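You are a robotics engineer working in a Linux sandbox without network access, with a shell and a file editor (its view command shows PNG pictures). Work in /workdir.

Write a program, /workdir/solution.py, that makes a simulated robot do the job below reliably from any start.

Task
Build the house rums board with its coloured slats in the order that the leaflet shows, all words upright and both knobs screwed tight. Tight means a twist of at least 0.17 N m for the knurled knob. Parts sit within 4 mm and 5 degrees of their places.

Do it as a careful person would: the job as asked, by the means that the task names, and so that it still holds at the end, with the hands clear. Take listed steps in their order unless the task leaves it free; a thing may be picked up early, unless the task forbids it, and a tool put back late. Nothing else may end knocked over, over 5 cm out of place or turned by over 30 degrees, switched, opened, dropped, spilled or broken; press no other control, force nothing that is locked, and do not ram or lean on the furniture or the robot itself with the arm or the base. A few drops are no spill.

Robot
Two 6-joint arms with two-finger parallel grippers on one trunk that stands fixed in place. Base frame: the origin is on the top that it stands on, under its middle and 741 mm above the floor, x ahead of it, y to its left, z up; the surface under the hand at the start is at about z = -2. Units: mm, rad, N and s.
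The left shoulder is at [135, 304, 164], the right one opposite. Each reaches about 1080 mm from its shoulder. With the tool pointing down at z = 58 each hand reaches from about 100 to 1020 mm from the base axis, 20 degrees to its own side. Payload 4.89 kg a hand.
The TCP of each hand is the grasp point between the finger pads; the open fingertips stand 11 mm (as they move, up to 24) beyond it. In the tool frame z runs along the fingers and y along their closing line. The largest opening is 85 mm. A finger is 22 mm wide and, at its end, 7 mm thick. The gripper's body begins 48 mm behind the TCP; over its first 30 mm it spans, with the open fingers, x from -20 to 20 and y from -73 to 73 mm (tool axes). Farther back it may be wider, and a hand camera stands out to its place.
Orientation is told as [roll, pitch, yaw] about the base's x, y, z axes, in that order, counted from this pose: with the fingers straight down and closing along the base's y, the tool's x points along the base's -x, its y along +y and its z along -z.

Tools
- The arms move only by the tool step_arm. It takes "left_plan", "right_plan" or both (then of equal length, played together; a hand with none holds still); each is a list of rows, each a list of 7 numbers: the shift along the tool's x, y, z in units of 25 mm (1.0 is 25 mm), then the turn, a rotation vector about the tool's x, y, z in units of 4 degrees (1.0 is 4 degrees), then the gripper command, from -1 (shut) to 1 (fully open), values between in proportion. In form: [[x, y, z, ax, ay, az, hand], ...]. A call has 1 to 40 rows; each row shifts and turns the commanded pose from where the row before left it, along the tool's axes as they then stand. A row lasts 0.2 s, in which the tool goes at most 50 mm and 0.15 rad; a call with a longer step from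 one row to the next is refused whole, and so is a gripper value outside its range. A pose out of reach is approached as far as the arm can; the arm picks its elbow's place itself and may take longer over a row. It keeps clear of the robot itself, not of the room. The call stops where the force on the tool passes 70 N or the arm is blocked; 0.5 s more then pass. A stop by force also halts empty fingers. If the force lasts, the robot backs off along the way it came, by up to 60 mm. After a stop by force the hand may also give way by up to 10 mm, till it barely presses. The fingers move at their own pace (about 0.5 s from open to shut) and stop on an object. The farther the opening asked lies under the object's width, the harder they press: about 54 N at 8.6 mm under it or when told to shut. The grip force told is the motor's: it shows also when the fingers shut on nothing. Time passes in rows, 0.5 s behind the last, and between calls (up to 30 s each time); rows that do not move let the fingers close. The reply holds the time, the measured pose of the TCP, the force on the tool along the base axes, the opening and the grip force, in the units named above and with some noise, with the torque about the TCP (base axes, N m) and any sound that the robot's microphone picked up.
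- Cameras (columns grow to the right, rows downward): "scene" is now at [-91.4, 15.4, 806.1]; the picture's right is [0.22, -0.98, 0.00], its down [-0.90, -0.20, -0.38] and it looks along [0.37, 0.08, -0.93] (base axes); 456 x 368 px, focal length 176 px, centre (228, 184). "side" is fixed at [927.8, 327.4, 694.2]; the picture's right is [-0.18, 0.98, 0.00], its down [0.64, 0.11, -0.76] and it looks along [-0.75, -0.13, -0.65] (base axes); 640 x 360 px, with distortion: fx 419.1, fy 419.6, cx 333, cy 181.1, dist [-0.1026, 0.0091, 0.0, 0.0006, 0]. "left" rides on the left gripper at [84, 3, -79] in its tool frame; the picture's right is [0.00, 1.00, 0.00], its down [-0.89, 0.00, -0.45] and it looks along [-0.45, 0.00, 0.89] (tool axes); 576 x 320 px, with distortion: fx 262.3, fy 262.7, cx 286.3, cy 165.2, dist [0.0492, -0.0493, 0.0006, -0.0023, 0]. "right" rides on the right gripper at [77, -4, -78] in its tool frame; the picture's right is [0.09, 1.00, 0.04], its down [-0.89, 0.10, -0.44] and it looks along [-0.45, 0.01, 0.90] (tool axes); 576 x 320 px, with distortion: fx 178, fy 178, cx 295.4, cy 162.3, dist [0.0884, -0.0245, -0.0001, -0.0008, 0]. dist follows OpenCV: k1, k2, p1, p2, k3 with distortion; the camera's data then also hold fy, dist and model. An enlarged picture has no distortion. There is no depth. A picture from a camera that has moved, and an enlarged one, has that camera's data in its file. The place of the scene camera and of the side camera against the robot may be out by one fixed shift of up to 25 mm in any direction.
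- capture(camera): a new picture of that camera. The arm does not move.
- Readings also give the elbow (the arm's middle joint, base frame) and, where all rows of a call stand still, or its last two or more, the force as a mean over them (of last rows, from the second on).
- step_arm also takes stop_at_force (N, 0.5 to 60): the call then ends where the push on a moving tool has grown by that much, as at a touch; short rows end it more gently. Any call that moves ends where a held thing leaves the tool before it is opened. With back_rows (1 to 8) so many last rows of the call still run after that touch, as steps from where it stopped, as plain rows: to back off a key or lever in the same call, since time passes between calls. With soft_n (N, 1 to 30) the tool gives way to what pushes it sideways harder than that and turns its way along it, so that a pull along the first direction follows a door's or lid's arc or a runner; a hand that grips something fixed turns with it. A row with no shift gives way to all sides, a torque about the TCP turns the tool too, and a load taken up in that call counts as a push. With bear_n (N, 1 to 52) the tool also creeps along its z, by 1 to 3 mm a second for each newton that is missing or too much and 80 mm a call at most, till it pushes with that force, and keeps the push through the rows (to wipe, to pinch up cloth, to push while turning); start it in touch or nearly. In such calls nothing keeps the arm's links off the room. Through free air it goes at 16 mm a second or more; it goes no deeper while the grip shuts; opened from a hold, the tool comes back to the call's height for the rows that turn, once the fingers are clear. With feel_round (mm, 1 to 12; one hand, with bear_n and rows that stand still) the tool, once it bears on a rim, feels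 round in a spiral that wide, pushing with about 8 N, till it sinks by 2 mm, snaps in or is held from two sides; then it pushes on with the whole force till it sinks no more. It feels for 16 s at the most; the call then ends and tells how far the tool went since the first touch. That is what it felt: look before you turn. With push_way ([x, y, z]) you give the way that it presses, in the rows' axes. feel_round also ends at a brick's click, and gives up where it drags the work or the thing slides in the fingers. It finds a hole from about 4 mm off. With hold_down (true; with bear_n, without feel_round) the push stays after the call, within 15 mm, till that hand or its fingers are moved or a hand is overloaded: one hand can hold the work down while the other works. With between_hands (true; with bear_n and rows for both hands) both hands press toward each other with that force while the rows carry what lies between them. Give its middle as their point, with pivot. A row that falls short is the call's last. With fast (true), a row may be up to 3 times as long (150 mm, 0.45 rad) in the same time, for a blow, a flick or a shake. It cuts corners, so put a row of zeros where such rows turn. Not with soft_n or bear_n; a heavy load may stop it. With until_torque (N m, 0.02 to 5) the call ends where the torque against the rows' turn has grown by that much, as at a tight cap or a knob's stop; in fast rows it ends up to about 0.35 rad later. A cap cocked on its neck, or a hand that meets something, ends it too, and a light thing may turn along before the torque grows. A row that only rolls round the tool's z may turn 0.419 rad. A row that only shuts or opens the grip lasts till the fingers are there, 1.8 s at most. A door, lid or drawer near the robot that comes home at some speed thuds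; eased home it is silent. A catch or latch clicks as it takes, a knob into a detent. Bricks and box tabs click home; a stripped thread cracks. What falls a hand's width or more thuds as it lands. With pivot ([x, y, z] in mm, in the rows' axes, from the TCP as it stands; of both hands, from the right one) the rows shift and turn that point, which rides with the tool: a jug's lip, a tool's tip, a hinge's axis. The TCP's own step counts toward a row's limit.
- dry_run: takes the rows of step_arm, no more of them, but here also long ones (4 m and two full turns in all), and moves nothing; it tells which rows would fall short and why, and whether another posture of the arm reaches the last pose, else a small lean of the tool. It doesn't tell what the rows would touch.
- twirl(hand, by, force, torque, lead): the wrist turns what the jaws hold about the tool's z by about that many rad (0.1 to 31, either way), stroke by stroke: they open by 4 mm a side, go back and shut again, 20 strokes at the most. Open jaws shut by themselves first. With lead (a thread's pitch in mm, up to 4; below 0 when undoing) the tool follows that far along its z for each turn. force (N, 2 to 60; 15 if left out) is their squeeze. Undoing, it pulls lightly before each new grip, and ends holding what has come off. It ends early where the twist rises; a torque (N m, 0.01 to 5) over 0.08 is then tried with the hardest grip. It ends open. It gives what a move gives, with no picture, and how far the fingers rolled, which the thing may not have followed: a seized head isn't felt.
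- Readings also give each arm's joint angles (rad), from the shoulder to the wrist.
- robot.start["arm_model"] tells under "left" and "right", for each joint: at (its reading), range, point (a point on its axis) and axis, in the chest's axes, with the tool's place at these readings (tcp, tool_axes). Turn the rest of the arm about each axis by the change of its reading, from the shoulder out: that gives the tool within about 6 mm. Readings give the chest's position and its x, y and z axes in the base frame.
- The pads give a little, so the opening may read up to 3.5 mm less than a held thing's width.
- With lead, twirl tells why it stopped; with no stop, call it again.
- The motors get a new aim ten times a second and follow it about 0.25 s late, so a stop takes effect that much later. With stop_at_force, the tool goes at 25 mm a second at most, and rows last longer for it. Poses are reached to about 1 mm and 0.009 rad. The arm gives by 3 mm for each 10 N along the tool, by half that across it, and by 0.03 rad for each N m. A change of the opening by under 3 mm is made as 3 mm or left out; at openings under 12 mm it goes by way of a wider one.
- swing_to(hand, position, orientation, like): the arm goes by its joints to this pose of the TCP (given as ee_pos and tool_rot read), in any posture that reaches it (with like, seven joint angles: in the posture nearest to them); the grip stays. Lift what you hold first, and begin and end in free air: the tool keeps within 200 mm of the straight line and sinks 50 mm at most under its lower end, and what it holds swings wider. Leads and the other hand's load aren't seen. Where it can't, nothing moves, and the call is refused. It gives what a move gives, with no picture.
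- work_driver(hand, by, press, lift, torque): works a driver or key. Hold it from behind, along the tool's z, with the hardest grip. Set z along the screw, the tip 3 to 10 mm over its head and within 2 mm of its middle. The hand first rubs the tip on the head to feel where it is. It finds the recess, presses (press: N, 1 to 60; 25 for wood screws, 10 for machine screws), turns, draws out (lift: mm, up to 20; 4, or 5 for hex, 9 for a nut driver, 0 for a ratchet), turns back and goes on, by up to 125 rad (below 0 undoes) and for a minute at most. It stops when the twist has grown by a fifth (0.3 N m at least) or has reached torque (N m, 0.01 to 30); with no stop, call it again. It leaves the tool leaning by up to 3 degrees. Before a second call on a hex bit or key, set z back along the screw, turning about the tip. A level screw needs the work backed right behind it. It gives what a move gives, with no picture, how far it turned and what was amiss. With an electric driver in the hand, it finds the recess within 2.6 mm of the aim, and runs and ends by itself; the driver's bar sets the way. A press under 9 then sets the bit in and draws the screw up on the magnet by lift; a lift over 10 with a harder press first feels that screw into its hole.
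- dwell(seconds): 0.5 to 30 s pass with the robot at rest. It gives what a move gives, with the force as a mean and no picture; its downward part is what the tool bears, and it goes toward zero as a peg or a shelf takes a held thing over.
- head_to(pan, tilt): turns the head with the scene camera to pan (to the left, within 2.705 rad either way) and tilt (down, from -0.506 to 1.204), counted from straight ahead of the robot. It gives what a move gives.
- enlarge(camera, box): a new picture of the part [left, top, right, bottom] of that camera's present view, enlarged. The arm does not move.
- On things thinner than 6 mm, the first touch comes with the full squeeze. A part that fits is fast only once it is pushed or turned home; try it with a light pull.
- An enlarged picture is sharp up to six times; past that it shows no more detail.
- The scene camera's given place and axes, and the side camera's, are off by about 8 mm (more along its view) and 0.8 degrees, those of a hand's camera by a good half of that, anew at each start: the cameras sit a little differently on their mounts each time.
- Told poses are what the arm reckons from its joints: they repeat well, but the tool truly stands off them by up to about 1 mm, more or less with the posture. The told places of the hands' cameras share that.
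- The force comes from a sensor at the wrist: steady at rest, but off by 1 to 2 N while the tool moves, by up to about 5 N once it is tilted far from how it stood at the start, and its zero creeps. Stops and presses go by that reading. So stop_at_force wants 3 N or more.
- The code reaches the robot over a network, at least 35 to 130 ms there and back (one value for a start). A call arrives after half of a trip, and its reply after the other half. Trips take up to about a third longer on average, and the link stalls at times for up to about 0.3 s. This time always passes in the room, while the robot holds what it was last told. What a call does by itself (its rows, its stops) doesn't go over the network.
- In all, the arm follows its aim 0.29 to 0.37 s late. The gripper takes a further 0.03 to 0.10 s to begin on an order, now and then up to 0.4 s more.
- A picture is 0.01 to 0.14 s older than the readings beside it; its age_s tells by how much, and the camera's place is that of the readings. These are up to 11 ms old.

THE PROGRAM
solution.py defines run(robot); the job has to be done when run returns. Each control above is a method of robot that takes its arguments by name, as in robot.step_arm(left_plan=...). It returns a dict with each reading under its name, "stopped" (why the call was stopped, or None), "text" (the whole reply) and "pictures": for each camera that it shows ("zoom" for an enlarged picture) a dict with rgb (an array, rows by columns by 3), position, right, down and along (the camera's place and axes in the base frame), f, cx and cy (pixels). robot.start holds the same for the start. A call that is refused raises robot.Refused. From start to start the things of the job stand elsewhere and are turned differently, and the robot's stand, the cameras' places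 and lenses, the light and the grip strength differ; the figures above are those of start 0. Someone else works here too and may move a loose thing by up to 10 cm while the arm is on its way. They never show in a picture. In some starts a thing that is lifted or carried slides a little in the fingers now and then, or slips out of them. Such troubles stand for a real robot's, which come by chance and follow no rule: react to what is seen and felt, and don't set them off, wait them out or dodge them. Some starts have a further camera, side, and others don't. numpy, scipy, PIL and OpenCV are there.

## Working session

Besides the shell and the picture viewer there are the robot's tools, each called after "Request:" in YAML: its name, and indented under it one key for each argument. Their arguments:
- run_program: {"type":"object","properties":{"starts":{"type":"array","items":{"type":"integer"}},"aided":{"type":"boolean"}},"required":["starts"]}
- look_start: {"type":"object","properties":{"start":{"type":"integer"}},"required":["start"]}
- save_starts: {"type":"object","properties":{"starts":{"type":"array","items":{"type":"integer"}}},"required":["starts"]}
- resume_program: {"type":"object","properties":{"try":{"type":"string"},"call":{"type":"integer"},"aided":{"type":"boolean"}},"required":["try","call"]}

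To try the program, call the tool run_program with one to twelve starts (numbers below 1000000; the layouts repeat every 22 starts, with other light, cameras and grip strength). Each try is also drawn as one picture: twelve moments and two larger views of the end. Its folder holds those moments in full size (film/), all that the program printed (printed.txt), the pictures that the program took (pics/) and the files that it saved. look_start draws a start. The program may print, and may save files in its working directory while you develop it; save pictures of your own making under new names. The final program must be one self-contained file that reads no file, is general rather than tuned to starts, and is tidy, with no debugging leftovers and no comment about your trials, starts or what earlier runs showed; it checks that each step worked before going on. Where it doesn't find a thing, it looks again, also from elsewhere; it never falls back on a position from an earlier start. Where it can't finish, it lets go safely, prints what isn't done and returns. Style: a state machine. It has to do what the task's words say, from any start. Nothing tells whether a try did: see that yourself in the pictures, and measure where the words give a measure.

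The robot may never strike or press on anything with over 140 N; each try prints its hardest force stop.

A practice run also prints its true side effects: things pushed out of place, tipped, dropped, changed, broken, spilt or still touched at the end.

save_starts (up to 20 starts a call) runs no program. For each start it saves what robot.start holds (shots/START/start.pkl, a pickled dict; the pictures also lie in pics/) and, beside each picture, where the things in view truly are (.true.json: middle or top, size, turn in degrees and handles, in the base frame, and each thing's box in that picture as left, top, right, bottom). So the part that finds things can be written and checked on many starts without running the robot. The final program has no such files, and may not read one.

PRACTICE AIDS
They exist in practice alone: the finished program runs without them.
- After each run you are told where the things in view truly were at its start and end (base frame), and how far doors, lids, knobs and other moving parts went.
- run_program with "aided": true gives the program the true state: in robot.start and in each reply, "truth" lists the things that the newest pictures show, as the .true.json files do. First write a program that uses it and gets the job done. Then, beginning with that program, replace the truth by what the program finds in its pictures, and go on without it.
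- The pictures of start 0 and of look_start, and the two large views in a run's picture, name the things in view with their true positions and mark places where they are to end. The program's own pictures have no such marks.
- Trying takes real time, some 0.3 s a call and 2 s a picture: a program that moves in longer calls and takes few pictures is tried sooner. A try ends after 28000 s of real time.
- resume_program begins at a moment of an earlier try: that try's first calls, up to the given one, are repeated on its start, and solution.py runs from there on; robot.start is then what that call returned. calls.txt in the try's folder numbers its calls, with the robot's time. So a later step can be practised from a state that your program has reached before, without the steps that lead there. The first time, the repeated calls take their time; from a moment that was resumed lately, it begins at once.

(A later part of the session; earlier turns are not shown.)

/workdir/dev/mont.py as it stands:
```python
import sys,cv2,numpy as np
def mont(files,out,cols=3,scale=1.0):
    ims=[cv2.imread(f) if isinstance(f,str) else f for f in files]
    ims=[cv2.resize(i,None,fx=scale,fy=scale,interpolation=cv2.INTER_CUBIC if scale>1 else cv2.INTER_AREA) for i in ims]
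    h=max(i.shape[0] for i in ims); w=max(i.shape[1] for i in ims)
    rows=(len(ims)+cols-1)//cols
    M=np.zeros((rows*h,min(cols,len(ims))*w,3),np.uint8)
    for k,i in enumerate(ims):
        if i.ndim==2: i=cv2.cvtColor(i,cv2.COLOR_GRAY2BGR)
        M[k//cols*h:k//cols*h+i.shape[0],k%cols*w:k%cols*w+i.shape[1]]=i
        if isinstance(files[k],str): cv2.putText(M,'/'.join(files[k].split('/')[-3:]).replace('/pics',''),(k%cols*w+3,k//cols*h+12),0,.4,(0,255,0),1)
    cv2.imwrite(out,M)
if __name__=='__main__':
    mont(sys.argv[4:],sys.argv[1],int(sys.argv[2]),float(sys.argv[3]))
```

```bash
cd /workdir && wc -l dev/src/*.py && cat dev/src/50_bench.py
```

```text
   140 dev/src/10_geometry.py
   202 dev/src/20_parts.py
   161 dev/src/30_camera.py
   141 dev/src/40_fit.py
   306 dev/src/50_bench.py
   242 dev/src/60_arm.py
   160 dev/src/70_steps.py
   135 dev/src/75_plan.py
   594 dev/src/80_job.py
  2081 total
# ------------------------------------------------------------------------------ the table's map

WORK_MIDDLE, WORK_EXTENT = np.array([300.0, 0.0, 0.0]), (420, 620)
ON_TABLE = (6, 6, 0, 0, 0, 0.06)     # how a thing that stands on the table may differ from a guess
ASLANT = (6, 6, 6, 0.1, 0.1, 0.1)    # the same for a part that fell
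RESTING_HEIGHTS = (0, 16, 38)       # of the table, the slat block, and the foot or the post block
LEAST_SUPPORT = 0.5
NEARBY = (250, 250)                 # the region in which a thing that was moved is looked for

# The head's mast and the arms' base plates.
FIXTURES = [Box(Pose(), (-25, -25, 0), (25, 25, 320)), Box(Pose(), (-50, -50, 0), (50, 50, 15)),
            Box(Pose(300 * Z, turn(-0.25 * Y)), (-25, -35, 0), (25, 35, 550)),
            *(Box(Pose((60, y, -9)), *block(204, 204, 9)) for y in (-423, 423))]

# Where the leaflet draws the slats, from the lowest up: in steps 3 to 7, and in the finished board.
SLATS_IN_STEPS = [(49.5, 216.8, 0), (150.5, 222.8, 0), (-151.5, 141.3, 0), (-51, 147.5, 0), (50, 153.5, 0)]
SLATS_IN_RESULT = [(-26.5, 36 + 7.7 * row, 0) for row in range(5)]
SLAT_RIDGE = np.linspace((-70, 0, SLAT_HEIGHT), (70, 0, SLAT_HEIGHT), 41)


def pair_colours(wanted, offered):
    """For each wanted shade the index of the offered one like it, whatever the light on the two sets."""
    sets = [(np.array(own) - np.mean(own, 0)) * (0.7, 0.7, 1) for own in (wanted, offered)]
    wanted, offered = (own / np.sqrt((own ** 2).sum(1).mean()) for own in sets)
    return linear_sum_assignment(((wanted[:, None] - offered) ** 2).sum(-1))[1].tolist()


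class Bench:
    """What is known of the table and the things on it."""

    def __init__(self):
        self.size, self.table = np.ones(1), 0.0
        self.leaflet = Part("leaflet", LEAFLET, np.ones(1))
        self.foot, self.rail = Part("foot", FOOT, self.size), Part("rail", RAIL, self.size)
        self.slat_block = Part("slat block", SLAT_BLOCK, self.size)
        self.post_block = Part("post block", POST_BLOCK, self.size)
        self.slats = [Part("slat", SLAT, self.size, holder=self.slat_block) for _ in range(5)]
        self.posts = [Part("post", POST, self.size, holder=self.post_block) for _ in range(2)]
        self.knobs = [Part("knob", KNOB, self.size) for _ in range(2)]
        self.parts = [self.leaflet, self.foot, self.slat_block, self.post_block, self.rail,
                      *self.slats, *self.posts, *self.knobs]
        self.missing, self.strays, self.tints = set(), set(), {}

    def forget(self):
        """Starts from a packed kit whose things are still to be found."""
        for index, slat in enumerate(self.slats):
            slat.local = Pose(self.size * (0, (index - 2) * SLOT_PITCH, SLOT_FLOOR))
        for index, post in enumerate(self.posts):
            post.local = Pose(self.size * (0, (index - 0.5) * POST_PITCH, SOCKET_FLOOR))
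        self.missing = {part for part in self.parts if not part.holder}

    def uproot(self, part):
        """From now on the part is a stray, which may lie anywhere and on any side."""
        part.haunts.append(part.pose)
        self.strays.add(part)

    def lose(self, part):
        part.give_to(None)
        self.missing.add(part)

    def with_riders(self, part):
        return [part, *(rider for rider in self.parts if rider.holder is part)]

    def landmarks(self, part):
        """What shows where a part is. Of the board these are foot and posts; the rest has too much play."""
        return [own for own in self.with_riders(part) if part is not self.foot or own.shape in (FOOT, POST)]

    def known(self, but=()):
        return [part for part in self.parts if not (part in self.missing or part.holder in self.missing or part in but)]

    def solids(self, but=()):
        return [solid for part in self.known(but) for solid in part.solids]

    def obstacles(self, but=()):
        table = Box(Pose(self.table * Z), (-2000, -2000, -500), (2000, 2000, 0))
        berth = [Box(self.leaflet.pose, (-225, 100, -60), (225, 318, 15))] * (self.leaflet not in self.missing)
        return [table, *FIXTURES, *berth, *(hull for part in self.known(but) for hull in part.hulls)]

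    def free_places(self, part):
        """Poses in which the part could stand on the table, well within both arms' reach."""
        spots = np.array(list(itertools.product(range(160, 500, 20), range(-300, 301, 20), [self.table], [0])))
        spots, things = spots[length(abs(spots) - (60, 420, 0, 0)) > 290], self.obstacles([part])[1:]
        room = np.minimum(clearance(spots, things), clearance(spots + (0, 0, 150, 30), things))
        places = []
        for _ in range(3):
            spot = spots[np.argmax(room)]
            room[length(spots - spot) < 90] = 0
            places += [upright(spot[:3], yaw) for yaw in np.radians(range(0, 360, 45))]
        return places

    def support(self, parts, picture, share=0.15):
        """How well the picture bears out the parts' places, from 0 to 1. It must show that share of them."""
        solids = self.solids(parts) + [solid for part in parts for solid in part.solids]
        matches = [Match(part, picture, solids, 0) for part in parts]
        hits, seen, facing = np.sum([(match.hits, len(match.points), match.facing) for match in matches], 0)
        return hits / max(seen, share * facing, 1)

    def refine(self, part, pictures, spread=ON_TABLE, reaches=(6, 3, 2), frame=None, also=()):
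        """Fits a part with all that rides on it. Returns the support of the first picture."""
        group = self.landmarks(part)
        fit(group, pictures, [part.freedom(spread, frame), *also], self.known(), reaches)
        return self.support(group, pictures[0])

    def unexplained(self, picture, stray):
        """A copy of the picture in which the edges of all known things but the stray count for little."""
        view, solids = copy(picture), self.solids([stray])
        view.weights = np.ones_like(picture.weights)
        hollows = [Part("hollows", shape, self.size, holder=holder)
                   for shape, holder in ((SLOTS, self.slat_block), (SOCKETS, self.post_block))]
        for part in self.known([stray]) + hollows:
            match = Match(part, picture, solids, 0)
            strokes = np.round(16 * (match.strokes - 0.5)).astype(np.int32)
            cv2.polylines(view.weights, list(strokes), False, 0.35, round(1.5 * match.tolerance), shift=4)
        return view

    def in_sight(self, part, picture):
        return picture.shows(part.flesh, FIXTURES + self.solids(self.with_riders(part))).mean() > 0.5

    def stands_out(self, part, picture):
        """Whether the hue where the part is taken to be differs from that of the table around it."""
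        points = part.flesh[picture.shows(part.flesh, self.solids(self.with_riders(part)))]
        around = level(part.middle) + circle(length(part.corners[0] - part.middle) + 20, self.table, count=24)
        gaps = length((picture.shades_at(points) - picture.shade_of(around))[:, 1:]) if len(points) else 0
        return np.median(gaps) > (0.25 if part.shape is KNOB else 0.08)

    def stands_free(self, part):
        return (all(solid.distance(part.middle) > -3 for solid in self.solids(self.with_riders(part)))
                and all(length(level(part.middle - decoy)) > 35 for decoy in part.decoys))

    def merit(self, part, picture):
        """The support for a part that is looked for. A stray is less likely to lie far from its way."""
        distance = min((length(level(part.middle - haunt.p)) for haunt in part.haunts), default=0)
        support = self.support(self.landmarks(part), picture, 0.45) * np.interp(distance, (200, 600), (1, 0.8))
        return support * (self.stands_free(part) and (part in self.strays or self.stands_out(part, picture)))

    def search(self, part, picture, middle=WORK_MIDDLE, extent=WORK_EXTENT):
        """Slides and turns a thing, as it lies, to its best place in a region. Returns the merit of that place."""
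        part.pose = part.pose.shifted(level(middle - part.middle))
        top, best = part.top, (0, part.pose)
        yaws = [0] if part.shape is KNOB else np.radians(np.arange(-90, 90, 2.5))
        poses = [part.pose.turned(yaw * top.R[:, 2], top.p) for yaw in yaws]
        others = self.solids(self.with_riders(part))
        if part in self.strays:     # it may lie on the low things
            others = [*FIXTURES, *self.solids([part, self.foot, self.post_block, *self.with_riders(self.slat_block)])]
        for _, part.pose in scan(part, picture, top, extent, 1.5 if part.shape is KNOB else 2.5, poses, others):
            self.refine(part, [picture], ASLANT if part in self.strays and not part.holder else ON_TABLE, (6, 5, 3, 2))
            best = max(best, (self.merit(part, picture), part.pose), key=first)
        merit, part.pose = best
        return merit

    def settle(self, part, tries):
        """Takes the best of the (merit, pose) pairs, if it is good enough. Else the part keeps the first pose."""
        merit, pose = max(tries, key=first)
        found = merit >= (min(0.45 + 0.05 * len(part.decoys), 0.6) if part in self.strays else part.shape.sure)
        part.pose = pose if found else tries[0][1]
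        if found:
            self.missing.discard(part)
        return found

    def sweep(self, part, picture, heights, *region):
        """Searches for a stray on each of its sides, and at each height over the table. Yields (merit, pose)."""
        for roll, height in itertools.product([0] if part.shape is KNOB else [0, np.pi / 2], heights):
            part.lay(turn(roll * X), self.table + height)
            yield self.search(part, picture, *region), part.pose

    def recall(self, part, picture):
        """Tries where a stray has been, or was to go. A slat can stick in the grooves, a post in a socket."""
        guesses = [part.pose, *part.haunts]
        if part.shape is SLAT:
            guesses += [part.haunts[-1].shifted(height * Z) for height in range(15, 150, 15)]
        if part.shape is POST:
            guesses += [haunt.shifted(15 * Z).turned(tilt, haunt(28 * Z))
                        for haunt in part.haunts for angle in (0.1, 0.2, 0.3) for tilt in circle(angle, 0)]
        for part.pose in guesses:
            self.refine(part, [picture], ASLANT, (10, 6, 3, 2))
            yield self.merit(part, picture), part.pose

    def find(self, part, picture, *region):
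        """Looks for a missing thing in a wide view. Unless it is a stray, it stands upright on the table."""
        before = (0, part.pose)
        if part not in self.strays:
            part.lay(np.eye(3), self.table)
            return self.settle(part, [before, (self.search(part, picture, *region), part.pose)])
        view = self.unexplained(picture, part)
        if part in self.tints:      # no other thing has its colour
            alike = length(view.tints - self.tints[part]) < 0.4 * length(self.tints[part])
            alike = ndimage.binary_dilation(ndimage.binary_opening(alike, np.ones((2, 2))), iterations=4)
            view.weights = np.maximum(0.7 * view.weights, alike)
        return self.settle(part, [before, *self.recall(part, view), *self.sweep(part, view, RESTING_HEIGHTS, *region)])

    def evidence(self, part, view):
        """The edges that a part explains, less its misses. Views disagree a little, so each may shift the part."""
        start = part.pose
        fit([part], [view], [part.freedom((0.5, 0.5, 0.5, 0, 0, 0))], self.known(), (1.5,))
        match, part.pose = Match(part, view, self.solids([part]), 0), start
        return match.hits - 0.5 * len(match.points)

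    def weigh(self, part, views, guesses, reaches):
        """Fits each guess to all views, and keeps the best."""
        tries = []
        for part.pose in guesses:
            fit([part], views, [part.freedom(np.multiply(ASLANT, 2))], self.known(), reaches)
            tries.append((sum(self.evidence(part, view) for view in views), part.pose))
        part.pose = max(tries, key=first)[1]

    def ground(self, part):
        """A part that seems to lie about level does so, on a surface next to it or as deep as it stood before."""
        if length(part.tilt) < 0.15 and np.ptp(part.corners @ np.cross(Z, part.tilt)) < 7:
            part.pose = part.pose.turned(part.tilt, part.middle)
            floors = [box.corners[:, 2].max() for box in self.obstacles([part]) if box.distance(part.flesh).min() < 8]
            shift = min(np.array([*floors, *(haunt.p[2] for haunt in part.haunts)]) - part.corners[:, 2].min(), key=abs)
            part.pose = part.pose.shifted(shift * Z * (abs(shift) < 4))

    def reading(self, part, picture):
        """Over zero where the words on the face toward the camera stand upright, else under it.

        A slat's word begins with a tall capital. The gap between the rail's words is right of the middle.
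        """
        high, toward = part.shape.core[1], unit(picture.pose.p - part.middle) @ part.pose.R[:, 1]
        right, up = np.meshgrid(np.linspace(-56, 56, 161), np.linspace(-12.6, 12.6, 37))
        face = np.sign(toward) * np.dstack([-right, np.full(up.shape, high[1])])
        points = part.at(np.dstack([face, up + high[2] / 2]))
        seen = ndimage.binary_erosion(picture.shows(points, self.solids([part])), np.ones((1, 11)), border_value=1)
        strokes = seen * abs(ndimage.gaussian_filter(picture.shades_at(points)[..., 0], 1, (0, 1)))
        ink = np.clip(strokes / (np.percentile(strokes, 95) + 1e-6) - 0.3, 1e-6, 0.4)
        if part.shape is SLAT:
            right, up = (values - np.average(values, weights=ink) for values in (right, up))
        pattern = -right * (up ** 2 if part.shape is SLAT else abs(abs(right) - 6) < 2.5)
        return np.average(pattern, weights=ink) * abs(toward) * seen.mean() ** 2

    def identify(self, part, pictures):
        """Finds from several pictures just how a stray lies. Returns whether it is there at all."""
        views = [self.unexplained(picture, part) for picture in pictures]
        middle, guesses = part.middle, [part.pose]
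        extent = [length(part.corners[0] - middle) + 35] * 2
        for view in views[:2]:
            guesses.append(max(self.recall(part, view), key=first)[1])
            guesses += [pose for _, pose in self.sweep(part, view, (8, 27, *RESTING_HEIGHTS), middle, extent)]
        self.weigh(part, views, guesses, (10, 7, 4, 2))
        for reaches in (10, 6, 3), (5, 3, 2, 1):
            unrolled = turn(part.tilt @ part.pose.R * part.shape.axis)
            twins = [part.spun(unrolled @ axes) for axes in part.shape.lookalikes]
            self.weigh(part, views, [part.pose, *twins], reaches)
        if np.mean(sorted(self.support([part], view, 0.45) for view in views)[-2:]) < LEAST_SUPPORT:
            part.decoys.append(middle)
            return False
        self.ground(part)
        if part.shape in (SLAT, RAIL) and sum(self.reading(part, view) for view in views) < 0:
            part.pose = part.spun(turn(np.pi * Y))
        return True

    def track(self, part, picture):
        """Finds a thing where it was, or near there if it has been moved."""
        tries = [(0, part.pose), (self.refine(part, [picture]) + 0.05, part.pose)]
        return self.settle(part, [*tries, (self.search(part, picture, part.middle, NEARBY), part.pose)])

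    def find_size(self, picture):
        """Sets the kit's size to what the foot seems to have in the picture."""
        tries = []
        for self.size[:] in (0.93, 1.0, 1.07):
            self.search(self.foot, picture)
            support = self.refine(self.foot, [picture], reaches=(10, 6, 3), also=[numbers_freedom(self.size, [0.04])])
            tries.append((support, self.size[0]))
        self.size[:] = max(tries)[1]

    def find_depth(self, picture, lifts):
        """Finds the foot near where it was, at the height that it seems to have in the picture. Returns its support."""
        foot, start, tries = self.foot, self.foot.pose, []
        for lift in lifts:
            foot.pose = start.shifted(lift * Z)
            self.search(foot, picture, start.p, NEARBY)
            tries.append((self.refine(foot, [picture], (6, 6, 15, 0, 0, 0.03), (10, 6, 3)), foot.pose))
        support, foot.pose = max(tries, key=first)
        return support

    def find_leaflet(self, camera):
        """Returns a close-up of the leaflet, or None."""
        leaflet, view = self.leaflet, camera.capture()
        planes = [upright((x, 0, self.table), yaw) @ SHEET
                  for x in range(340, 860, 35) for yaw in np.radians(range(-130, -49, 8))]
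        hits = [hit for plane in planes for hit in scan(leaflet, view, plane @ Pose(150 * Y), (750, 400), 7, [plane])]
        leaflet.pose = max(hits, key=first)[1]
        fit([leaflet], [view], [leaflet.freedom((20, 20, 20, 0, 0, 0.08))], reaches=(20, 12, 8))
        view = camera.close_up(leaflet.corners)
        fit([leaflet], [view], [leaflet.freedom((10, 10, 10, 0.03, 0.03, 0.04))], reaches=(8, 5, 3))
        if self.support([leaflet], view, 0.5) < 0.7:
            return None
        eye = view.pose.p
        stretch = (eye[2] - self.table) / (eye[2] - leaflet.pose.p[2])      # it stands on the table
        leaflet.pose = Pose(eye + stretch * (leaflet.pose.p - eye), leaflet.pose.R)
        leaflet.size *= stretch
        self.missing.discard(leaflet)
        return view

    def drawn_shades(self, picture, places):
        stroke = np.linspace((-10, 1.9, 0), (10, -1.9, 0), 15)
        return [picture.shade_of(self.leaflet.at(stroke + place)) for place in places]

    def slat_shades(self, picture):
        return [picture.shade_of(slat.at(SLAT_RIDGE)) for slat in self.slats]

    def note_tints(self, picture):
        for slat in set(self.slats) & set(self.known(self.strays)):
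            self.tints[slat] = np.median(sample(picture.tints, picture.project(slat.at(SLAT_RIDGE))), 0)
```

```bash
cd /workdir && cat dev/src/80_job.py
```

```text
# ------------------------------------------------------------------------------------- the job

TIGHT = 0.17            # N m
PATIENCE = 8            # setbacks in a row
HEAD_DRIFT = (3, 3, 3, 0.002, 0.002, 0)     # how far the head's camera may be off,
HEAD_TO_HAND = (1.5, 1.5, 0, 0, 0, 0)       # and further against a hand
NUDGES = [(0, 0), (0, 0), (1, 0), (-1, 0), (0, 1), (0, -1), (1, 1), (-1, -1), (1, -1), (-1, 1), (2, 0), (-2, 0)]
WORK_AREA = np.array([(-60, -330, 0), (-60, 330, 0), (150, 600, 0), (150, -500, 0), (650, 600, 0), (550, -400, 230.0)])
LOOKOUTS = np.array([(130, 0, 0), (-40, 180, 0), (-40, -180, 0), (330, 0, 0), (530, 0, 0),
                     (330, 350, 0), (330, -350, 0), (550, 350, 0), (550, -350, 0.0)])


def is_tight(twists):
    """The readings are noisy: the fewer of them show the twist that is asked, the more they have to exceed it."""
    return any(twist > TIGHT + 0.22 / count for count, twist in enumerate(sorted(twists, reverse=True)[:5], 1))


class Job:
    """The state machine. Each state is a method that returns the next one, or raises a Setback."""

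    def __init__(self, robot):
        self.robot = robot
        self.arms = [Arm(robot, "right"), Arm(robot, "left")]
        self.arms[1].partner, self.arms[0].partner = self.arms
        self.head = Camera(robot, "scene")
        self.bench = Bench()
        self.calibrated = []        # cameras
        self.steps = []
        self.wanted = []            # the slats' shades in the leaflet, from the lowest up
        self.detour = None          # a later step whose part has to be set aside first
        self.plan = None
        self.sightings = []         # the hand's pictures of the part that it is about to take
        self.tries = 0              # at putting in the part that is held
        self.gauged = False         # whether a touch has told how deep a post hangs
        self.setbacks = 0
        self.mishaps = (Setback, robot.Refused, ValueError)     # the last: a picture with too little in it for a fit

    def run(self):
        state = self.find_foot
        while state:
            try:
                state = state()
            except self.mishaps as setback:
                print(f"Setback: {setback}")
                self.setbacks += 1
                state = self.recover if self.setbacks <= PATIENCE else self.finish

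    @property
    def step(self):
        return self.detour or next((step for step in self.steps if not step.done), None)

    def miss(self, part):
        if part.holder not in self.arms:
            self.bench.uproot(part)
            self.bench.lose(part)
        raise Setback(f"the {part.name} is not where it should be")

    def park_arms(self):
        for arm in sorted(self.arms, key=lambda arm: bool(arm.load)):
            arm.park()

    def look_at(self, target, distance, yaws, leans=(0,)):
        """Brings a hand's camera to where it sees the target past the fingers. Returns the camera, or None."""
        offset = Pose((0.29 * distance - 80, 0, 79 - 0.96 * distance))
        rooms = [Room(arm, self.bench.obstacles()) for arm in self.arms if not arm.load]
        for lean in leans:
            poses = [fingers_down(target, yaw, lean) @ offset for yaw in yaws]
            options = [(room.strain(pose) + 2 * room.arm.parked, room, pose) for room in rooms for pose in poses]
            for cost, room, pose in sorted(options, key=first):
                if np.isfinite(cost) and room.reaches(pose):
                    room.arm.opening = FULL_OPENING
                    room.arm.travel(pose)
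                    return room.arm.camera
        return None

    def head_view(self, parts):
        view = self.head.close_up(np.vstack([part.corners for part in parts]))
        view.covers = [solid for arm in self.arms if not arm.parked for solid in arm.solids()]
        return view

    # States: calibrating the cameras on the foot.

    def find_foot(self):
        bench = self.bench
        self.park_arms()
        self.robot.head_to(pan=0.0, tilt=1.15)
        view = self.head.mosaic(WORK_AREA)
        bench.forget()
        bench.find_leaflet(self.head)
        bench.find_size(view)
        if not bench.find(bench.foot, view):
            raise Setback("the foot is not to be seen")
        bench.find(bench.post_block, view)
        return self.calibrate_hand

    def calibrate_hand(self):
        """Views of the foot from all sides tell the camera's place but for its height; the fingers tell that."""
        bench, foot = self.bench, self.bench.foot
        arm = self.arms[len(self.calibrated)]
        arm.camera.error[:] = 0
        arm.opening = FULL_OPENING
        middle = level(foot.pose.p) + bench.table * Z
        azimuth = arm.polar(fingers_down(middle))[0]
        sweep = [fingers_down(middle + 160 * Z, azimuth + twist) for twist in np.linspace(-2.4, 2.4, 17)]
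        low = 170 if all(np.isfinite(Room(arm, bench.obstacles()).strain(pose)) for pose in sweep) else 230
        views, places, fingers = [], [], []
        for twist, height in ((-2.36, 300), (-2.36, low), (-0.79, low), (0.79, low), (2.36, low), (2.36, low + 130)):
            arm.travel(fingers_down(middle + height * Z, azimuth + twist), 0 if views else SKYLINE)
            view = arm.camera.close_up(foot.corners, 25 if views else 50)
            if bench.find_depth(view, (0,) if len(views) > 1 else range(-36, 37, 12)) < 0.6:
                raise Setback("the foot is not where it was")
            lift = (bench.table - foot.pose.p[2]) * Z
            view.shift(lift)
            foot.pose = foot.pose.shifted(lift)
            views.append(view)
            places.append(foot.pose.p)
            if height == low:
                fingers.append(arm.camera.finger_view())
        foot.pose = Pose(np.mean(places[1:5], 0), foot.pose.R)
        for view, place in zip(views[1:5], places[1:5]):
            view.shift((foot.pose.p - place) / 4)
        bench.refine(foot, views, reaches=(12, 8, 4, 2, 1.5), also=[
            numbers_freedom(bench.size, [0.04]), numbers_freedom(arm.camera.error, (6, 6, 6, 0.01, 0.01, 0.01))])
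        if min(bench.support([foot], view) for view in views) < 0.6:
            raise Setback("the views of the foot don't agree")
        lift = finger_depth(fingers) / (len(self.calibrated) + 1)
        self.calibrated.append(arm.camera)
        for camera in self.calibrated:
            camera.error[:3] -= camera.mount.R.T @ (lift * Z)
        bench.table += lift
        foot.pose = foot.pose.shifted(lift * Z)
        arm.park()
        return self.calibrate_hand if len(self.calibrated) < 2 else self.calibrate_head

    def calibrate_head(self):
        bench, foot = self.bench, self.bench.foot
        view, true = self.head.close_up(foot.corners, 60), foot.pose
        bench.forget()
        bench.search(foot, view, true.p, NEARBY)
        shift, foot.pose = true.p - foot.pose.p, true
        if length(shift) > 70:
            self.calibrated.pop()
            raise Setback("head and hand see the foot in different places")
        view.shift(shift)
        fit([foot], [view], [numbers_freedom(self.head.error, (10, 10, 20, 0.008, 0.008, 0.01))], reaches=(10, 6, 3))
        bench.track(foot, view)
        self.calibrated.append(self.head)
        return self.survey

    # States: finding out how things stand.

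    def survey(self):
        bench = self.bench
        self.park_arms()
        view = self.head.mosaic(WORK_AREA)
        if bench.leaflet in bench.missing or bench.support([bench.leaflet], view) < LEAST_SUPPORT:
            bench.find_leaflet(self.head)
        for part in bench.known([bench.leaflet]):
            if not part.holder and bench.in_sight(part, view) and bench.refine(part, [view]) < 0.65:
                bench.lose(part)
        self.find_missing(view)
        bench.note_tints(view)
        return self.locate

    def find_missing(self, view, *region):
        for part in sorted(self.bench.parts[1:], key=self.bench.strays.__contains__):
            if part in self.bench.missing:
                self.bench.find(part, view, *region)

    @property
    def lacking(self):
        """The missing things without which the work can't go on."""
        bench, step = self.bench, self.step
        needed = (step.part, step.part.holder) if step else (bench.slat_block, bench.post_block)
        return bench.missing & {bench.foot, *needed}

    def locate(self):
        if self.lacking:
            return self.look_around
        if not self.step:
            return self.inspect if self.steps else self.read
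        return self.examine if self.step.part in self.bench.strays and not self.step.part.holder else self.choose

    def look_around(self):
        """Looks with the hands' cameras for what the head doesn't see."""
        foot, spread = self.bench.foot, np.radians((0, -40, 40, -80, 80))
        beside = [(foot.at(-side * 70 * Y), 340, foot.pose.yaw + side * np.pi / 2 + spread) for side in (-1, 1)]
        around = [(spot, 420, np.radians(range(0, 360, 60)) + self.setbacks) for spot in LOOKOUTS]
        for spot, distance, yaws in around if foot in self.bench.missing else beside + around:
            camera = self.look_at(spot, distance, yaws)
            if camera:
                self.find_missing(camera.capture(), spot, NEARBY)
            if not self.lacking:
                return self.locate
        for part in self.lacking:
            part.decoys.clear()
        raise Setback(f"not to be found: {', '.join(part.name for part in self.lacking)}")

    def examine(self):
        """Finds out from two sides how a part lies that has fallen or been set down."""
        part, views = self.step.part, []
        for side in (-90, 90, 0, 180):
            yaws = bearing(part.pose.R @ part.shape.axis) + np.radians(side + np.array([0, -30, 30]))
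            camera = len(views) < 2 and self.look_at(part.middle, 280, yaws, (-0.4, 0))
            if camera:
                views.append(camera.close_up(part.corners, 25))
        if self.bench.identify(part, [*views, self.head_view([part])]):
            return self.choose
        if len(part.decoys) > PATIENCE:
            self.miss(part)
        self.bench.lose(part)
        return self.survey

    def read(self):
        """Takes the slats' order from the leaflet and lists the steps."""
        bench = self.bench
        page = bench.find_leaflet(self.head)
        view = self.head.close_up(bench.slat_block.corners, 25)
        if not page or bench.refine(bench.slat_block, [view]) < LEAST_SUPPORT:
            raise Setback("the leaflet or the slats are not to be seen")
        offered = bench.slat_shades(view)
        self.wanted = bench.drawn_shades(page, SLATS_IN_STEPS)
        order = pair_colours(self.wanted, offered)
        if order != pair_colours(bench.drawn_shades(page, SLATS_IN_RESULT), offered):
            raise Setback("the leaflet's pictures don't agree")
        self.steps = [PostStep(bench, bench.posts[index], f"post {index + 1}", 2 * index - 1) for index in (0, 1)]
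        self.steps += [SlatStep(bench, bench.slats[index], f"slat {row + 1}", row) for row, index in enumerate(order)]
        self.steps += [RailStep(bench, bench.rail, "rail")]
        self.steps += [KnobStep(bench, bench.knobs[index], f"knob {index + 1}", bench.posts[index]) for index in (0, 1)]
        self.setbacks = 0
        return self.locate

    # States: fetching a part.

    def choose(self):
        """A part that no arm can put in from where it is goes by way of the other hand, or of a free place."""
        step, part = self.step, self.step.part
        held = part.holder in self.arms
        if not held and step.seated() and part.shape is not KNOB:
            return self.check
        for finger_room, target in itertools.product((FINGER_ROOM, 9), [TABLE] if self.detour else TARGETS):
            self.plan = Planner(step, finger_room).best([part.holder] if held else self.arms, target)
            if self.plan:
                return self.carry if held else self.approach
        return self.make_room

    def make_room(self):
        """Has the waiting part set aside that stands nearest to the one that can't be taken."""
        part = self.step.part
        gaps = [(min(hull.distance(part.flesh).min() for hull in step.part.hulls), step)
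                for step in self.steps if not step.done and step.part in self.bench.known([part])]
        gap, step = min(gaps, key=first, default=(np.inf, None))
        self.detour = step if gap < 35 and not self.detour else None
        if self.detour:
            return self.locate
        if part in self.bench.strays and not part.holder:       # something else may have been taken for it
            part.decoys.append(part.middle)
            self.bench.lose(part)
        raise Setback(f"no arm can take the {part.name} to its place")

    def sight(self, arm, part):
        """Fits a part that waits to be taken to the hand's pictures of it. Returns how far its grip has moved."""
        bench, before = self.bench, part.pose @ self.plan.grip.tool
        untouched, held = part not in bench.strays, part.holder is arm.partner
        thing = untouched and part.holder or part
        if (untouched or held and not self.sightings) and not bench.track(thing, arm.camera.capture()):
            if untouched:
                bench.lose(thing)
            raise Setback(f"the {thing.name} is not where it was")
        self.sightings.insert(0, arm.camera.close_up(part.corners, 15))
        start, tries = part.pose, []
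        for spin in HALF_TURNS if part.shape is POST and untouched else (0,):
            part.pose = start @ upright(0 * Z, spin)
            tries.append((bench.refine(part, self.sightings, (2, 2, 2 * held, 0, 0, 0.02), (3, 2, 1)), part.pose))
        support, part.pose = max(tries, key=first)
        after = part.pose @ self.plan.grip.tool
        moved = length(after.p - before.p) + (part.shape is not KNOB) * 50 * after.angle_to(before)
        if support < 0.45 and moved < 15:
            self.miss(part)
        return moved

    def approach(self):
        arm, grip, part = self.plan.arm, self.plan.grip, self.step.part
        arm.opening, self.sightings = self.plan.opening, []
        arm.travel(part.pose @ grip.tool @ HOVER)
        return self.grasp if self.sight(arm, part) < 15 else self.choose

    def grasp(self):
        arm, grip, step, part = self.plan.arm, self.plan.grip, self.step, self.step.part
        if arm.feel(part.pose @ grip.tool @ Pose(-40 * Z), part.pose @ grip.tool):
            raise Setback(f"the fingers met something on the way to the {part.name}")
        if self.sight(arm, part) > 6:
            raise Setback(f"the {part.name} has moved")
        if part.shape is KNOB and step.seated(step.entry):
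            self.tries = 0
            return self.screw
        if abs(arm.grip(0) - grip.width) > 3.5:
            raise Setback(f"the fingers missed the {part.name}")
        self.bench.uproot(part)
        # The pads centre and square the part between them; along them it stays as it stood.
        miss = arm.pose.inverse() @ part.pose @ grip.tool
        arm.load, arm.hold, part.holder = part, grip, arm
        part.local = Pose(miss.p * (1, 0, 1), turn(turn_vector(miss.R) * Y)) @ grip.tool.inverse()
        if arm.partner.load is part:
            arm.partner.let_go()
            arm.partner.move(arm.partner.aim @ HOVER, step=15)
            arm.partner.park()
        else:
            arm.rise(LIFT)
        return self.carry

    # States: taking it on.

    @property
    def seat(self):
        return self.step.frame @ self.plan.seat

    @property
    def height(self):
        """Of the part over its seat."""
        return self.step.part.pose.p[2] - self.seat.p[2]

    def tool_for(self, height):
        """The tool's pose that holds the part at a height over its seat."""
        return self.seat.shifted(height * Z) @ self.step.part.local.inverse()

    def shift_to(self, height):
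        """The same by a mere shift, which the arm makes more exactly."""
        return self.plan.arm.aim.shifted(self.seat.p + height * Z - self.step.part.pose.p)

    def fit_in_hand(self, views):
        """Finds how the part sits in the fingers, in which it may have slid down or tipped. The head's view is last."""
        arm, part = self.plan.arm, self.step.part
        x, _, z = 0.1 * Z - arm.pose.R[2]
        start, pads = part.pose, arm.pose @ Pose(12 * Z, turn(np.arctan2(x, z) * Y))
        guesses = [start.shifted(slide * pads.R[:, 2]) for slide in ((0,) if self.gauged else range(-4, 17, 4))]
        spread = np.array([0, 0.3, 2 * (not self.gauged), 0, 0, 0])
        if part.shape is not KNOB:
            spread[3:] = 0.005, 0.02, 0.004
            lever = -(part.middle - pads.p) @ pads.R[:, 0]
            tips = np.copysign(0.05, lever) * np.arange(-2, 14 if abs(lever) > 30 else 3)
            guesses += [start.turned(tip * pads.R[:, 1], pads.p) for tip in tips if tip]
        tries, error, head = [], views[-1].error, copy(views[-1])
        views = [*views[:-1], head]
        for part.pose in guesses:
            head.error = error.copy()
            self.bench.refine(part, views, spread, (3, 2, 1), pads, [numbers_freedom(head.error, HEAD_TO_HAND)])
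            support = np.mean([self.bench.support([part], view) for view in views])
            tries.append((support - 0.003 * length(part.pose.p - start.p) - 0.1 * start.angle_to(part.pose), part.pose))
        part.pose = max(tries, key=first)[1]

    def carry(self):
        self.tries, self.gauged = 0, False
        self.step.part.haunts.append(self.seat)
        return {BOARD: self.offer, OTHER_HAND: self.hand_over, TABLE: self.set_down}[self.plan.target]

    def hold_over_seat(self, height):
        arm = self.plan.arm
        arm.travel(self.tool_for(height))
        view = self.head_view([arm.load])
        view.error = view.error.copy()
        drift = np.repeat([arm.load.middle[2] / 80, 0], 3)      # the head's error grows with the height over the table
        fit([arm.load], [view], [numbers_freedom(view.error, drift)], reaches=(10, 7, 4))
        self.fit_in_hand([arm.camera.capture(), view])
        arm.move(self.tool_for(height))

    def hand_over(self):
        """Holds the part out, upright, for the other hand to take."""
        giver = self.plan.arm
        self.hold_over_seat(0)
        plan = Planner(self.step).best([giver.partner], BOARD, giver.balls(giver.pose, giver.width))
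        if not plan:
            raise Setback(f"the other hand doesn't reach the {giver.load.name}")
        self.plan = plan
        return self.approach

    def lower(self, arm):
        """Brings what the arm holds down onto the table, or onto what is in the way."""
        arm.feel(arm.aim.shifted((self.bench.table - 12 - arm.load.corners[:, 2].min()) * Z), force=4, step=3)

    def set_down(self):
        arm, step = self.plan.arm, self.step
        self.hold_over_seat(70)
        self.lower(arm)
        if self.height > 12:
            raise Setback(f"the {step.part.name} does not stand on the table")
        arm.let_go()
        step.part.give_to(None)
        step.part.pose, self.detour = self.seat, None
        step.failures.clear()
        arm.move(arm.aim @ HOVER, step=15)
        self.setbacks += 1
        return self.locate if self.setbacks <= PATIENCE else self.finish

    # States: putting it in.

    @property
    def board(self):
        """The foot with what is on it, and the part that comes next."""
        return [*self.bench.with_riders(self.bench.foot), *([self.step.part] if self.step else [])]

    def track_foot(self, views):
        """One view may show too little of the foot. So what it suggests is weighed against where the foot was."""
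        bench, foot, tries = self.bench, self.bench.foot, []
        before = foot.pose
        if not bench.track(foot, views[0]):
            raise Setback("the foot is not where it was")
        for foot.pose in before, foot.pose:
            bench.refine(foot, views)
            tries.append((sum(bench.support(bench.landmarks(foot), view) for view in views), foot.pose))
        foot.pose = max(tries, key=first)[1]
        bench.refine(foot, views, also=[numbers_freedom(self.head.error, HEAD_DRIFT)])

    def offer(self):
        """Takes the part to beside the board, and looks at both from there."""
        bench, arm, step = self.bench, self.plan.arm, self.step
        clear = bench.table + step.size * (SOCKET_FLOOR + STUD_TOP) + 30 - self.seat.p[2]
        room = Room(arm, bench.obstacles([step.part]))
        sides = [self.tool_for(clear) @ Pose(side * 55 * Y) for side in (-1, 1)]
        sides.sort(key=lambda pose: length(level(pose.p) - WORK_MIDDLE))
        arm.travel(next((pose for pose in sides if room.reaches(pose, load=arm.load_points)), self.tool_for(clear)))
        before, views = self.seat, [arm.camera.capture(), self.head_view(self.board)]
        self.track_foot(views)
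        if length(self.seat.p - before.p) + 50 * self.seat.angle_to(before) > 15:
            return self.choose
        self.fit_in_hand(views)
        arm.move(self.tool_for(clear))
        return self.gauge if step.part.shape is KNOB else self.align

    def confirm_board(self):
        """Returns a picture from the hand and one from the head, if the board still stands where it stood."""
        bench = self.bench
        views = [self.plan.arm.camera.capture(), self.head_view(self.board)]
        if max(bench.support(bench.landmarks(bench.foot), view) for view in views) < 0.4:
            raise Setback("the foot is not where it was")
        return views

    def gauge(self):
        """A knob sinks only a little onto its stud. A touch on the rail gives the height to compare that with."""
        arm, knob = self.plan.arm, self.step.part
        inward = 0.45 * level(self.bench.foot.pose.p - self.seat.p)
        arm.move(self.shift_to(self.height).shifted(inward))
        if arm.feel(self.shift_to(6).shifted(inward)):
            arm.rise(6)
        self.fit_in_hand([arm.camera.close_up(knob.corners, 15), self.head_view([knob])])
        if not arm.feel(self.shift_to(-8).shifted(inward), force=4, step=self.step.pace):
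            raise Setback("the knob does not touch the rail")
        ray = knob.middle - arm.pose(arm.camera.mount.p)        # along this, the camera can't tell the knob's place
        knob.pose = knob.pose.shifted(-np.clip(self.height, -3, 3) * ray / ray[2])
        arm.rise(self.step.entry + self.step.look_height, step=15)
        return self.align

    def align(self):
        arm, step = self.plan.arm, self.step
        if arm.feel(self.shift_to(step.entry + step.look_height)):
            arm.rise(step.look_height)
        views = [arm.camera.close_up(step.joint()), *self.confirm_board()]
        step.fit_joint(views, [numbers_freedom(self.head.error, HEAD_DRIFT)])
        self.fit_in_hand(views)
        if self.tool_for(0).angle_to(arm.pose) > 0.015:
            arm.feel(self.tool_for(step.entry + step.look_height))
        return self.insert

    def insert(self):
        """One try. Where the part lands on the rim, the next try looks again and aims a little aside."""
        arm, step = self.plan.arm, self.step
        nudge = step.play * turn(arm.aim.yaw * Z) @ (*NUDGES[self.tries], 0)
        if not arm.feel(self.shift_to(step.entry + 3).shifted(nudge)):
            arm.feel(self.shift_to(step.entry - 8).shifted(nudge), force=4, step=step.pace)
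        if self.height < step.entry - 1.8:
            if step.part.shape is KNOB:
                self.tries = 0
                return self.screw
            arm.feel(arm.aim.shifted(((step.release or -5) - self.height) * Z), force=8)
            if self.height < min(step.entry - 20, step.release + 25):
                return self.release
        self.gauged = step.part.shape is POST and self.height > step.entry - 1.8
        if self.gauged:
            step.part.pose = step.part.pose.shifted(min(0, step.entry - self.height) * Z)
        self.tries += 1 if self.height > step.entry - 40 else 5     # deep in, it is hardly the aim that is amiss
        arm.rise(max(4, step.entry + 4 - self.height))
        if self.tries >= len(NUDGES):
            step.failures[self.plan[:3]] += 2       # it needs a fresh grip
            raise Setback(f"the {step.part.name} does not go in")
        return self.align

    def over_rail(self, gap):
        """The TCP's place over the knob with the fingertips that far off the rail, on which they must not rub."""
        return level(self.plan.arm.aim.p) + (self.seat.p[2] + FINGERTIP + gap) * Z

    def screw(self):
        """Runs the knob down its thread, too gently to turn the board."""
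        arm, knob = self.plan.arm, self.step.part
        if not arm.load:
            arm.move(Pose(self.over_rail(6), arm.aim.R))
        arm.load = None
        knob.give_to(self.bench.foot)
        self.tries += 1
        if self.tries > 12:
            raise Setback("the knob does not get tight")
        stopped = arm.twirl(by=20, lead=1.0, torque=0.08)
        if arm.width < self.plan.grip.width - 5:
            self.miss(knob)
        return self.tighten if stopped or self.tries > 3 else self.screw

    def tighten(self):
        """Turns on bit by bit till the twist is there, leaning on the board so that it doesn't turn along."""
        arm = self.plan.arm
        arm.travel(fingers_down(self.over_rail(3), arm.polar(arm.aim)[0] + 1.8), 0)
        if abs(arm.grip(0) - self.plan.grip.width) > 3.5:
            self.miss(self.step.part)
        twists = [arm.bear(7)]
        while not is_tight(twists) and len(twists) < (30 if max(twists) > 0.12 else 8):
            twists.append(arm.bear(0, 0.12))
        arm.bear(-7)
        return self.release if is_tight(twists) else self.screw

    def release(self):
        arm, step = self.plan.arm, self.step
        if arm.load:
            self.confirm_board()
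        arm.let_go()
        step.part.give_to(self.bench.foot)
        step.part.pose = self.seat
        arm.rise(max(40, step.entry + 10), step=15)
        return self.check

    # States: checking, and ending.

    def board_views(self):
        """The board aslant from the front or the back, and from the head."""
        foot = self.bench.foot
        camera = self.look_at(foot.at(110 * Z), 340, foot.pose.yaw + np.radians((90, -90)), (-0.45, 0))
        views = [camera.close_up(np.vstack([part.corners for part in self.board]))] if camera else []
        views.append(self.head_view(self.board))
        self.track_foot(views)
        return views

    def sits_well(self, step, views):
        part, board = step.part, Pose(step.part.middle, self.bench.foot.pose.R)
        self.bench.refine(part, views, (step.play, 0.6 * step.play, 3, 0.004, 0.01, 0.01), (5, 3, 2), board)
        return step.seated() and max(self.bench.support([part], view) for view in views) > part.shape.sure

    def check(self):
        step = self.step
        step.part.give_to(self.bench.foot)
        if not self.sits_well(step, self.board_views()):
            self.miss(step.part)
        step.done, self.setbacks = True, 0
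        return self.locate if self.step else self.inspect

    def inspect(self):
        """Compares the finished board with the leaflet."""
        views = self.board_views()
        rows = [step for step in self.steps if step.part.shape is SLAT]
        order = pair_colours(self.wanted, [views[0].shade_of(step.part.flesh) for step in rows])
        for step in self.steps:
            step.done = rows[order[rows.index(step)]] is step if step in rows else self.sits_well(step, views)
        return self.finish

    def recover(self):
        """Frees the hands, and starts again with a look at how things stand now."""
        if self.plan and self.step:
            self.step.failures[self.plan[:3]] += 1
        self.plan = None
        for arm in sorted(self.arms, key=lambda arm: bool(arm.load)):
            if arm.load and abs(arm.grip(0) - arm.hold.width) > 5:
                self.bench.lose(arm.load)
                self.step.failures.clear()
                arm.load = None
            if not arm.load and arm.opening == 0:
                arm.let_go()
            if not arm.parked:
                arm.follow([arm.aim.shifted(40 * Z) if arm.load else arm.aim @ HOVER], step=6)
        return self.survey if self.head in self.calibrated else self.find_foot

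    def finish(self):
        """Puts down what is still held, clears the hands away, and tells what isn't done."""
        for arm in sorted(self.arms, key=lambda arm: bool(arm.load)):
            with suppress(*self.mishaps):
                if arm.load:
                    self.step.failures.clear()
                    self.plan = Planner(self.step).best([arm], TABLE)
                    spot = self.bench.free_places(arm.load)[0].p
                    arm.travel(self.tool_for(70) if self.plan else fingers_down(spot + SKYLINE * Z))
                    self.lower(arm)
                arm.let_go()
                arm.park()
        undone = [step.name for step in self.steps if not step.done] if self.steps else ["all of the board"]
        print(f"Not done: {', '.join(undone)}." if undone else "The board is built.")


def run(robot):
    Job(robot).run()
```

```bash
cd /workdir && head -60 runs/040_start108/calls.txt | cut -c1-170; cat dev/build.sh; cat dev/h_debug.py; cat dev/lib.py
```

```text
1 0.1 s capture
2 0.2 s capture
3 0.3 s capture
4 6.9 s step_arm
5 14.0 s step_arm
6 15.2 s head_to
7 15.3 s capture
8 15.4 s enlarge
9 15.6 s enlarge
10 15.7 s enlarge
11 15.8 s enlarge
12 16.0 s capture
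13 17.7 s enlarge
14 31.1 s step_arm
15 31.2 s enlarge
16 36.9 s step_arm
17 37.0 s enlarge
18 41.2 s enlarge
19 44.4 s step_arm
20 44.5 s enlarge
21 45.1 s enlarge
22 48.3 s step_arm
23 48.4 s enlarge
24 49.1 s enlarge
25 52.2 s step_arm
26 52.3 s enlarge
27 53.0 s enlarge
28 54.6 s step_arm
29 54.7 s enlarge
30 60.3 s step_arm
31 65.1 s step_arm
32 65.2 s enlarge
33 71.0 s step_arm
34 71.0 s enlarge
35 75.2 s enlarge
36 78.3 s step_arm
37 78.4 s enlarge
38 79.1 s enlarge
39 82.2 s step_arm
40 82.3 s enlarge
41 83.0 s enlarge
42 86.2 s step_arm
43 86.3 s enlarge
44 87.0 s enlarge
45 88.6 s step_arm
46 88.7 s enlarge
47 96.0 s step_arm
48 96.1 s enlarge
49 97.2 s capture
50 97.3 s enlarge
51 97.5 s enlarge
52 97.6 s enlarge
53 97.7 s enlarge
54 97.8 s capture
55 99.7 s enlarge
56 105.7 s capture
57 107.4 s enlarge
58 107.7 s enlarge
59 108.3 s dry_run
60 108.5 s dry_run
#!/bin/bash
cd /workdir; cat dev/src/*.py "$@" > solution.py; python3 -m pyflakes solution.py 2>/dev/null; python3 -m py_compile solution.py


# ===== debug harness =====
import pickle, time, traceback
np.set_printoptions(precision=1, suppress=True, linewidth=220)
class Spy:
    def __init__(s, r): s.r = r; s.start = r.start; s.Refused = r.Refused; s.T = []; s.n = 0; s.t = 0; s.log = open('log.txt', 'w')
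    def __getattr__(s, name):
        f = getattr(s.r, name)
        def call(**k):
            s.n += 1; r = f(**k); s.t = r.get('time', s.t)
            if name in ('capture', 'enlarge'): s.T = r.get('truth') or []
            side = k.get('hand') or ('left' if 'left_plan' in k else 'right')
            if name in ('step_arm', 'twirl', 'dwell', 'swing_to') or name == 'dry_run' and 'short' in r['text']:
                extra = [l[:170] for l in r['text'].split('\n') if not l.startswith(('left_', 'right_', 'time', 'chest', 'head', 'left joints', 'right joints'))][:3]
                L('   #%d %s %s' % (s.n, name, side[0]), {a: b for a, b in k.items() if 'plan' not in a and a != 'hand'} or '', *([r[side + '_' + x] for x in ('ee_pos', 'tool_rot', 'force', 'moment', 'width')] if side + '_width' in r else []), *extra)
            return r
        return call
def L(*a): print(*a, file=SPY.log, flush=True)
NAMES = dict(post='grooved', slat=' slat', knob='knob', rail='rail', foot='foot')
def miss(part):
    ts = [t for t in SPY.T if NAMES.get(part.name, part.name) in t['name']]
    if not ts: return ''
    t = min(ts, key=lambda t: length(part.middle - t['centre']))
    return 'ERR %s yaw %.1f tilt est %.1f true %s %s' % (part.pose.R.T @ (part.middle - t['centre']), np.degrees(wrap(2 * (part.pose.yaw - np.radians(t['yaw']))) / 2), np.degrees(np.arccos(np.clip(part.pose.R[2, 2], -1, 1))), t['tilt'], t['name'][:4])
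SHOTS = []
def shot(self, data, _f=Camera._picture):
    p = _f(self, data)
    if JOB.__dict__.get('bench'):
        B = JOB.bench
        SHOTS.append(dict(n=SPY.n, cam=self.name, state=STATE[0], png=cv2.imencode('.png', p.rgb)[1], position=p.told.p, right=p.told.R[:, 0], down=p.told.R[:, 1], along=p.told.R[:, 2], f=p.focal[0], fy=p.focal[1], cx=p.centre[0], cy=p.centre[1], dist=p.distortion,
            covers=[(b.inward.p, b.inward.R, b.half) for b in p.covers], error=self.error.copy(), truth=SPY.T, size=B.size[0], table=B.table, tools=[(a.pose.p, a.pose.R, a.width) for a in JOB.arms],
            parts=[(q.pose.p, q.pose.R, q.size[0], q in B.missing, getattr(q.holder, 'name', None) or getattr(q.holder, 'side', None)) for q in B.parts]))
    return p
Camera._picture = shot
DEPTH = [0]
def wrap_fit(name):
    f = getattr(Bench, name)
    def g(self, part, *a, **k):
        before = part.pose; DEPTH[0] += 1
        try: r = f(self, part, *a, **k)
        finally: DEPTH[0] -= 1
        if not DEPTH[0]:
            d = before.inverse() @ part.pose
            L('  ', name, part.name, '%.2f' % r, 'moved', d.p, np.degrees(turn_vector(d.R)), miss(part))
        return r
    setattr(Bench, name, g)
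for _n in ('refine', 'search', 'find', 'identify'): wrap_fit(_n)
def fih(self, views, _f=Job.fit_in_hand):
    part = self.step.part; before = part.pose; DEPTH[0] += 1
    try: _f(self, views)
    finally: DEPTH[0] -= 1
    d = before.inverse() @ part.pose
    L('   inhand', part.name, ['%.2f' % self.bench.support([part], v) for v in views], 'moved', d.p, np.degrees(turn_vector(d.R)), miss(part))
Job.fit_in_hand = fih
def cb(self, _f=Job.confirm_board):
    v = _f(self); L('   confirm', ['%.2f' % self.bench.support(self.bench.landmarks(self.bench.foot), x) for x in v]); return v
Job.confirm_board = cb
def best(self, arms, target, giver=None, _f=Planner.best):
    t0 = time.process_time(); p = _f(self, arms, target, giver)
    L('   plan', target, 'cpu %.1f' % (time.process_time() - t0), *([p.arm.side, 'at', p.grip.tool.p, 'x', p.grip.tool.R[:, 0], 'z', p.grip.tool.R[:, 2], 'seat', (self.step.frame @ p.seat).p, 'polar', p.arm.polar(self.delivery(p)[0])] if p else [None]))
    if p and target != BOARD: print(self.step.name, target, end='; ')
    return p
Planner.best = best
def lose(self, part, _f=Bench.lose):
    if isinstance(part.holder, Arm):
        SPY.capture(camera='scene'); ts = [t for t in SPY.T if NAMES.get(part.name, part.name) in t['name']]
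        msg = 'DROP', part.name, 'from', part.middle.round(), [(t['centre'], t['yaw'], t['tilt']) for t in ts if t['tilt'] > 3 or len(ts) < 3]; L(*msg); print(*msg)
    _f(self, part)
Bench.lose = lose
STATE = ['']
def wrap_state(name):
    f = getattr(Job, name)
    def g(self):
        STATE[0] = name + (' ' + self.step.name if self.step else ''); L('==', STATE[0], 'call', SPY.n, 't %.0f' % SPY.t)
        try: return f(self)
        except Exception as e:
            L('!!', repr(e)); print(SPY.n, STATE[0], end=' '); raise
    setattr(Job, name, g)
for _n in STATES if 'STATES' in dir() else 'find_foot calibrate_hand calibrate_head set_down survey read choose locate look_around approach grasp carry gauge align insert screw tighten release check inspect finish recover hand_over examine make_room offer'.split():
    if hasattr(Job, _n): wrap_state(_n)
def run(robot):
    global SPY, JOB
    SPY = Spy(robot); t0 = time.time(); JOB = Job.__new__(Job)
    try:
        JOB.__init__(SPY); JOB.run()
    except Setback: pass
    except Exception: print(traceback.format_exc()[-900:]); L(traceback.format_exc())
    finally:
        print('calls', SPY.n, 't %.0f real %.0f cpu %.0f' % (SPY.t, time.time() - t0, time.process_time()))
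        pickle.dump(SHOTS, open('shots.pkl', 'wb'))
import glob,pickle,sys,time
sys.path.insert(0,'/workdir/dev')
for _f in sorted(glob.glob('/workdir/dev/src/*.py')): exec(compile(open(_f).read(),_f,'exec'))
from mont import mont
np.set_printoptions(precision=2,suppress=True,linewidth=200)
def data(s): return pickle.load(open(f'/workdir/dev/data/{s}.pkl','rb'))
def pic(d,err):
    cov=[]
    for p,R,h in d.get('covers',[]):
        b=Box(Pose(),-h,h); b.inward=Pose(p,R); cov.append(b)
    return Picture(d,err,cov)
def things(D,n): return [t for t in D['truth'] if n in t['name']]
def tpose(t): return upright([*t['centre'][:2],t['foot_top_z'][0]],np.radians(t['yaw']))
def overlay(p,parts,k=1,others=(),text=''):
    im=cv2.resize(p.rgb[:,:,::-1],None,fx=k,fy=k,interpolation=cv2.INTER_CUBIC)
    sol=[s for q in [*parts,*others] for s in q.solids]
    for q in parts:
        m=Match(q,p,sol,1); g=(m.merits*np.exp(-(m.offsets/1.6)**2/2)).max(1)
        for u,v in zip(m.pixels,g): cv2.circle(im,tuple(int(round((x*k-.5)*8)) for x in u),7,(0,255,0) if v>.4 else (255,0,255),-1,cv2.LINE_AA,3)
    cv2.putText(im,text,(3,12),0,.45,(0,255,255)); return im
Picture.colours=lambda self,points:sample(self.rgb.astype(np.float32), self.project(points))
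Match.support=property(lambda m:m.hits/max(1,len(m.points)))
def shots(run): return pickle.load(open(f'/workdir/runs/{run}/shots.pkl','rb'))
def scene(d):
    P=pic(dict(d,rgb=cv2.imdecode(d['png'],1)),d['error'].copy()); B=Bench(); B.size[:]=d['size']; B.table=d['table']
    for q,(p,R,sz,mis,h) in zip(B.parts,d['parts']):
        q.holder=None; q.pose=Pose(p,R); q.size[:]=sz
        if mis: B.missing.add(q)
    for q,(p,R,sz,mis,h) in zip(B.parts,d['parts']):
        q.give_to(next((o for o in B.parts if o.name==h),None)); q.held=h if h in('left','right') else None
    return P,B
class FakeRobot:
    Refused=KeyError
    def __init__(s,st): s.start=pickle.load(open(f'/workdir/shots/{st%22}/start.pkl','rb'))
    def capture(s,camera): return s.start
    def dry_run(s,**k): return {'text':''}
def fake_job(run,state):
    d=[d for d in shots(run) if d['state']==state][-1]; P,B=scene(d); J=Job(FakeRobot(int(run.split('start')[1]))); J.bench=B
    for a in J.arms: a.aim=a.rest; a.parked=True
    return J,B,P
```

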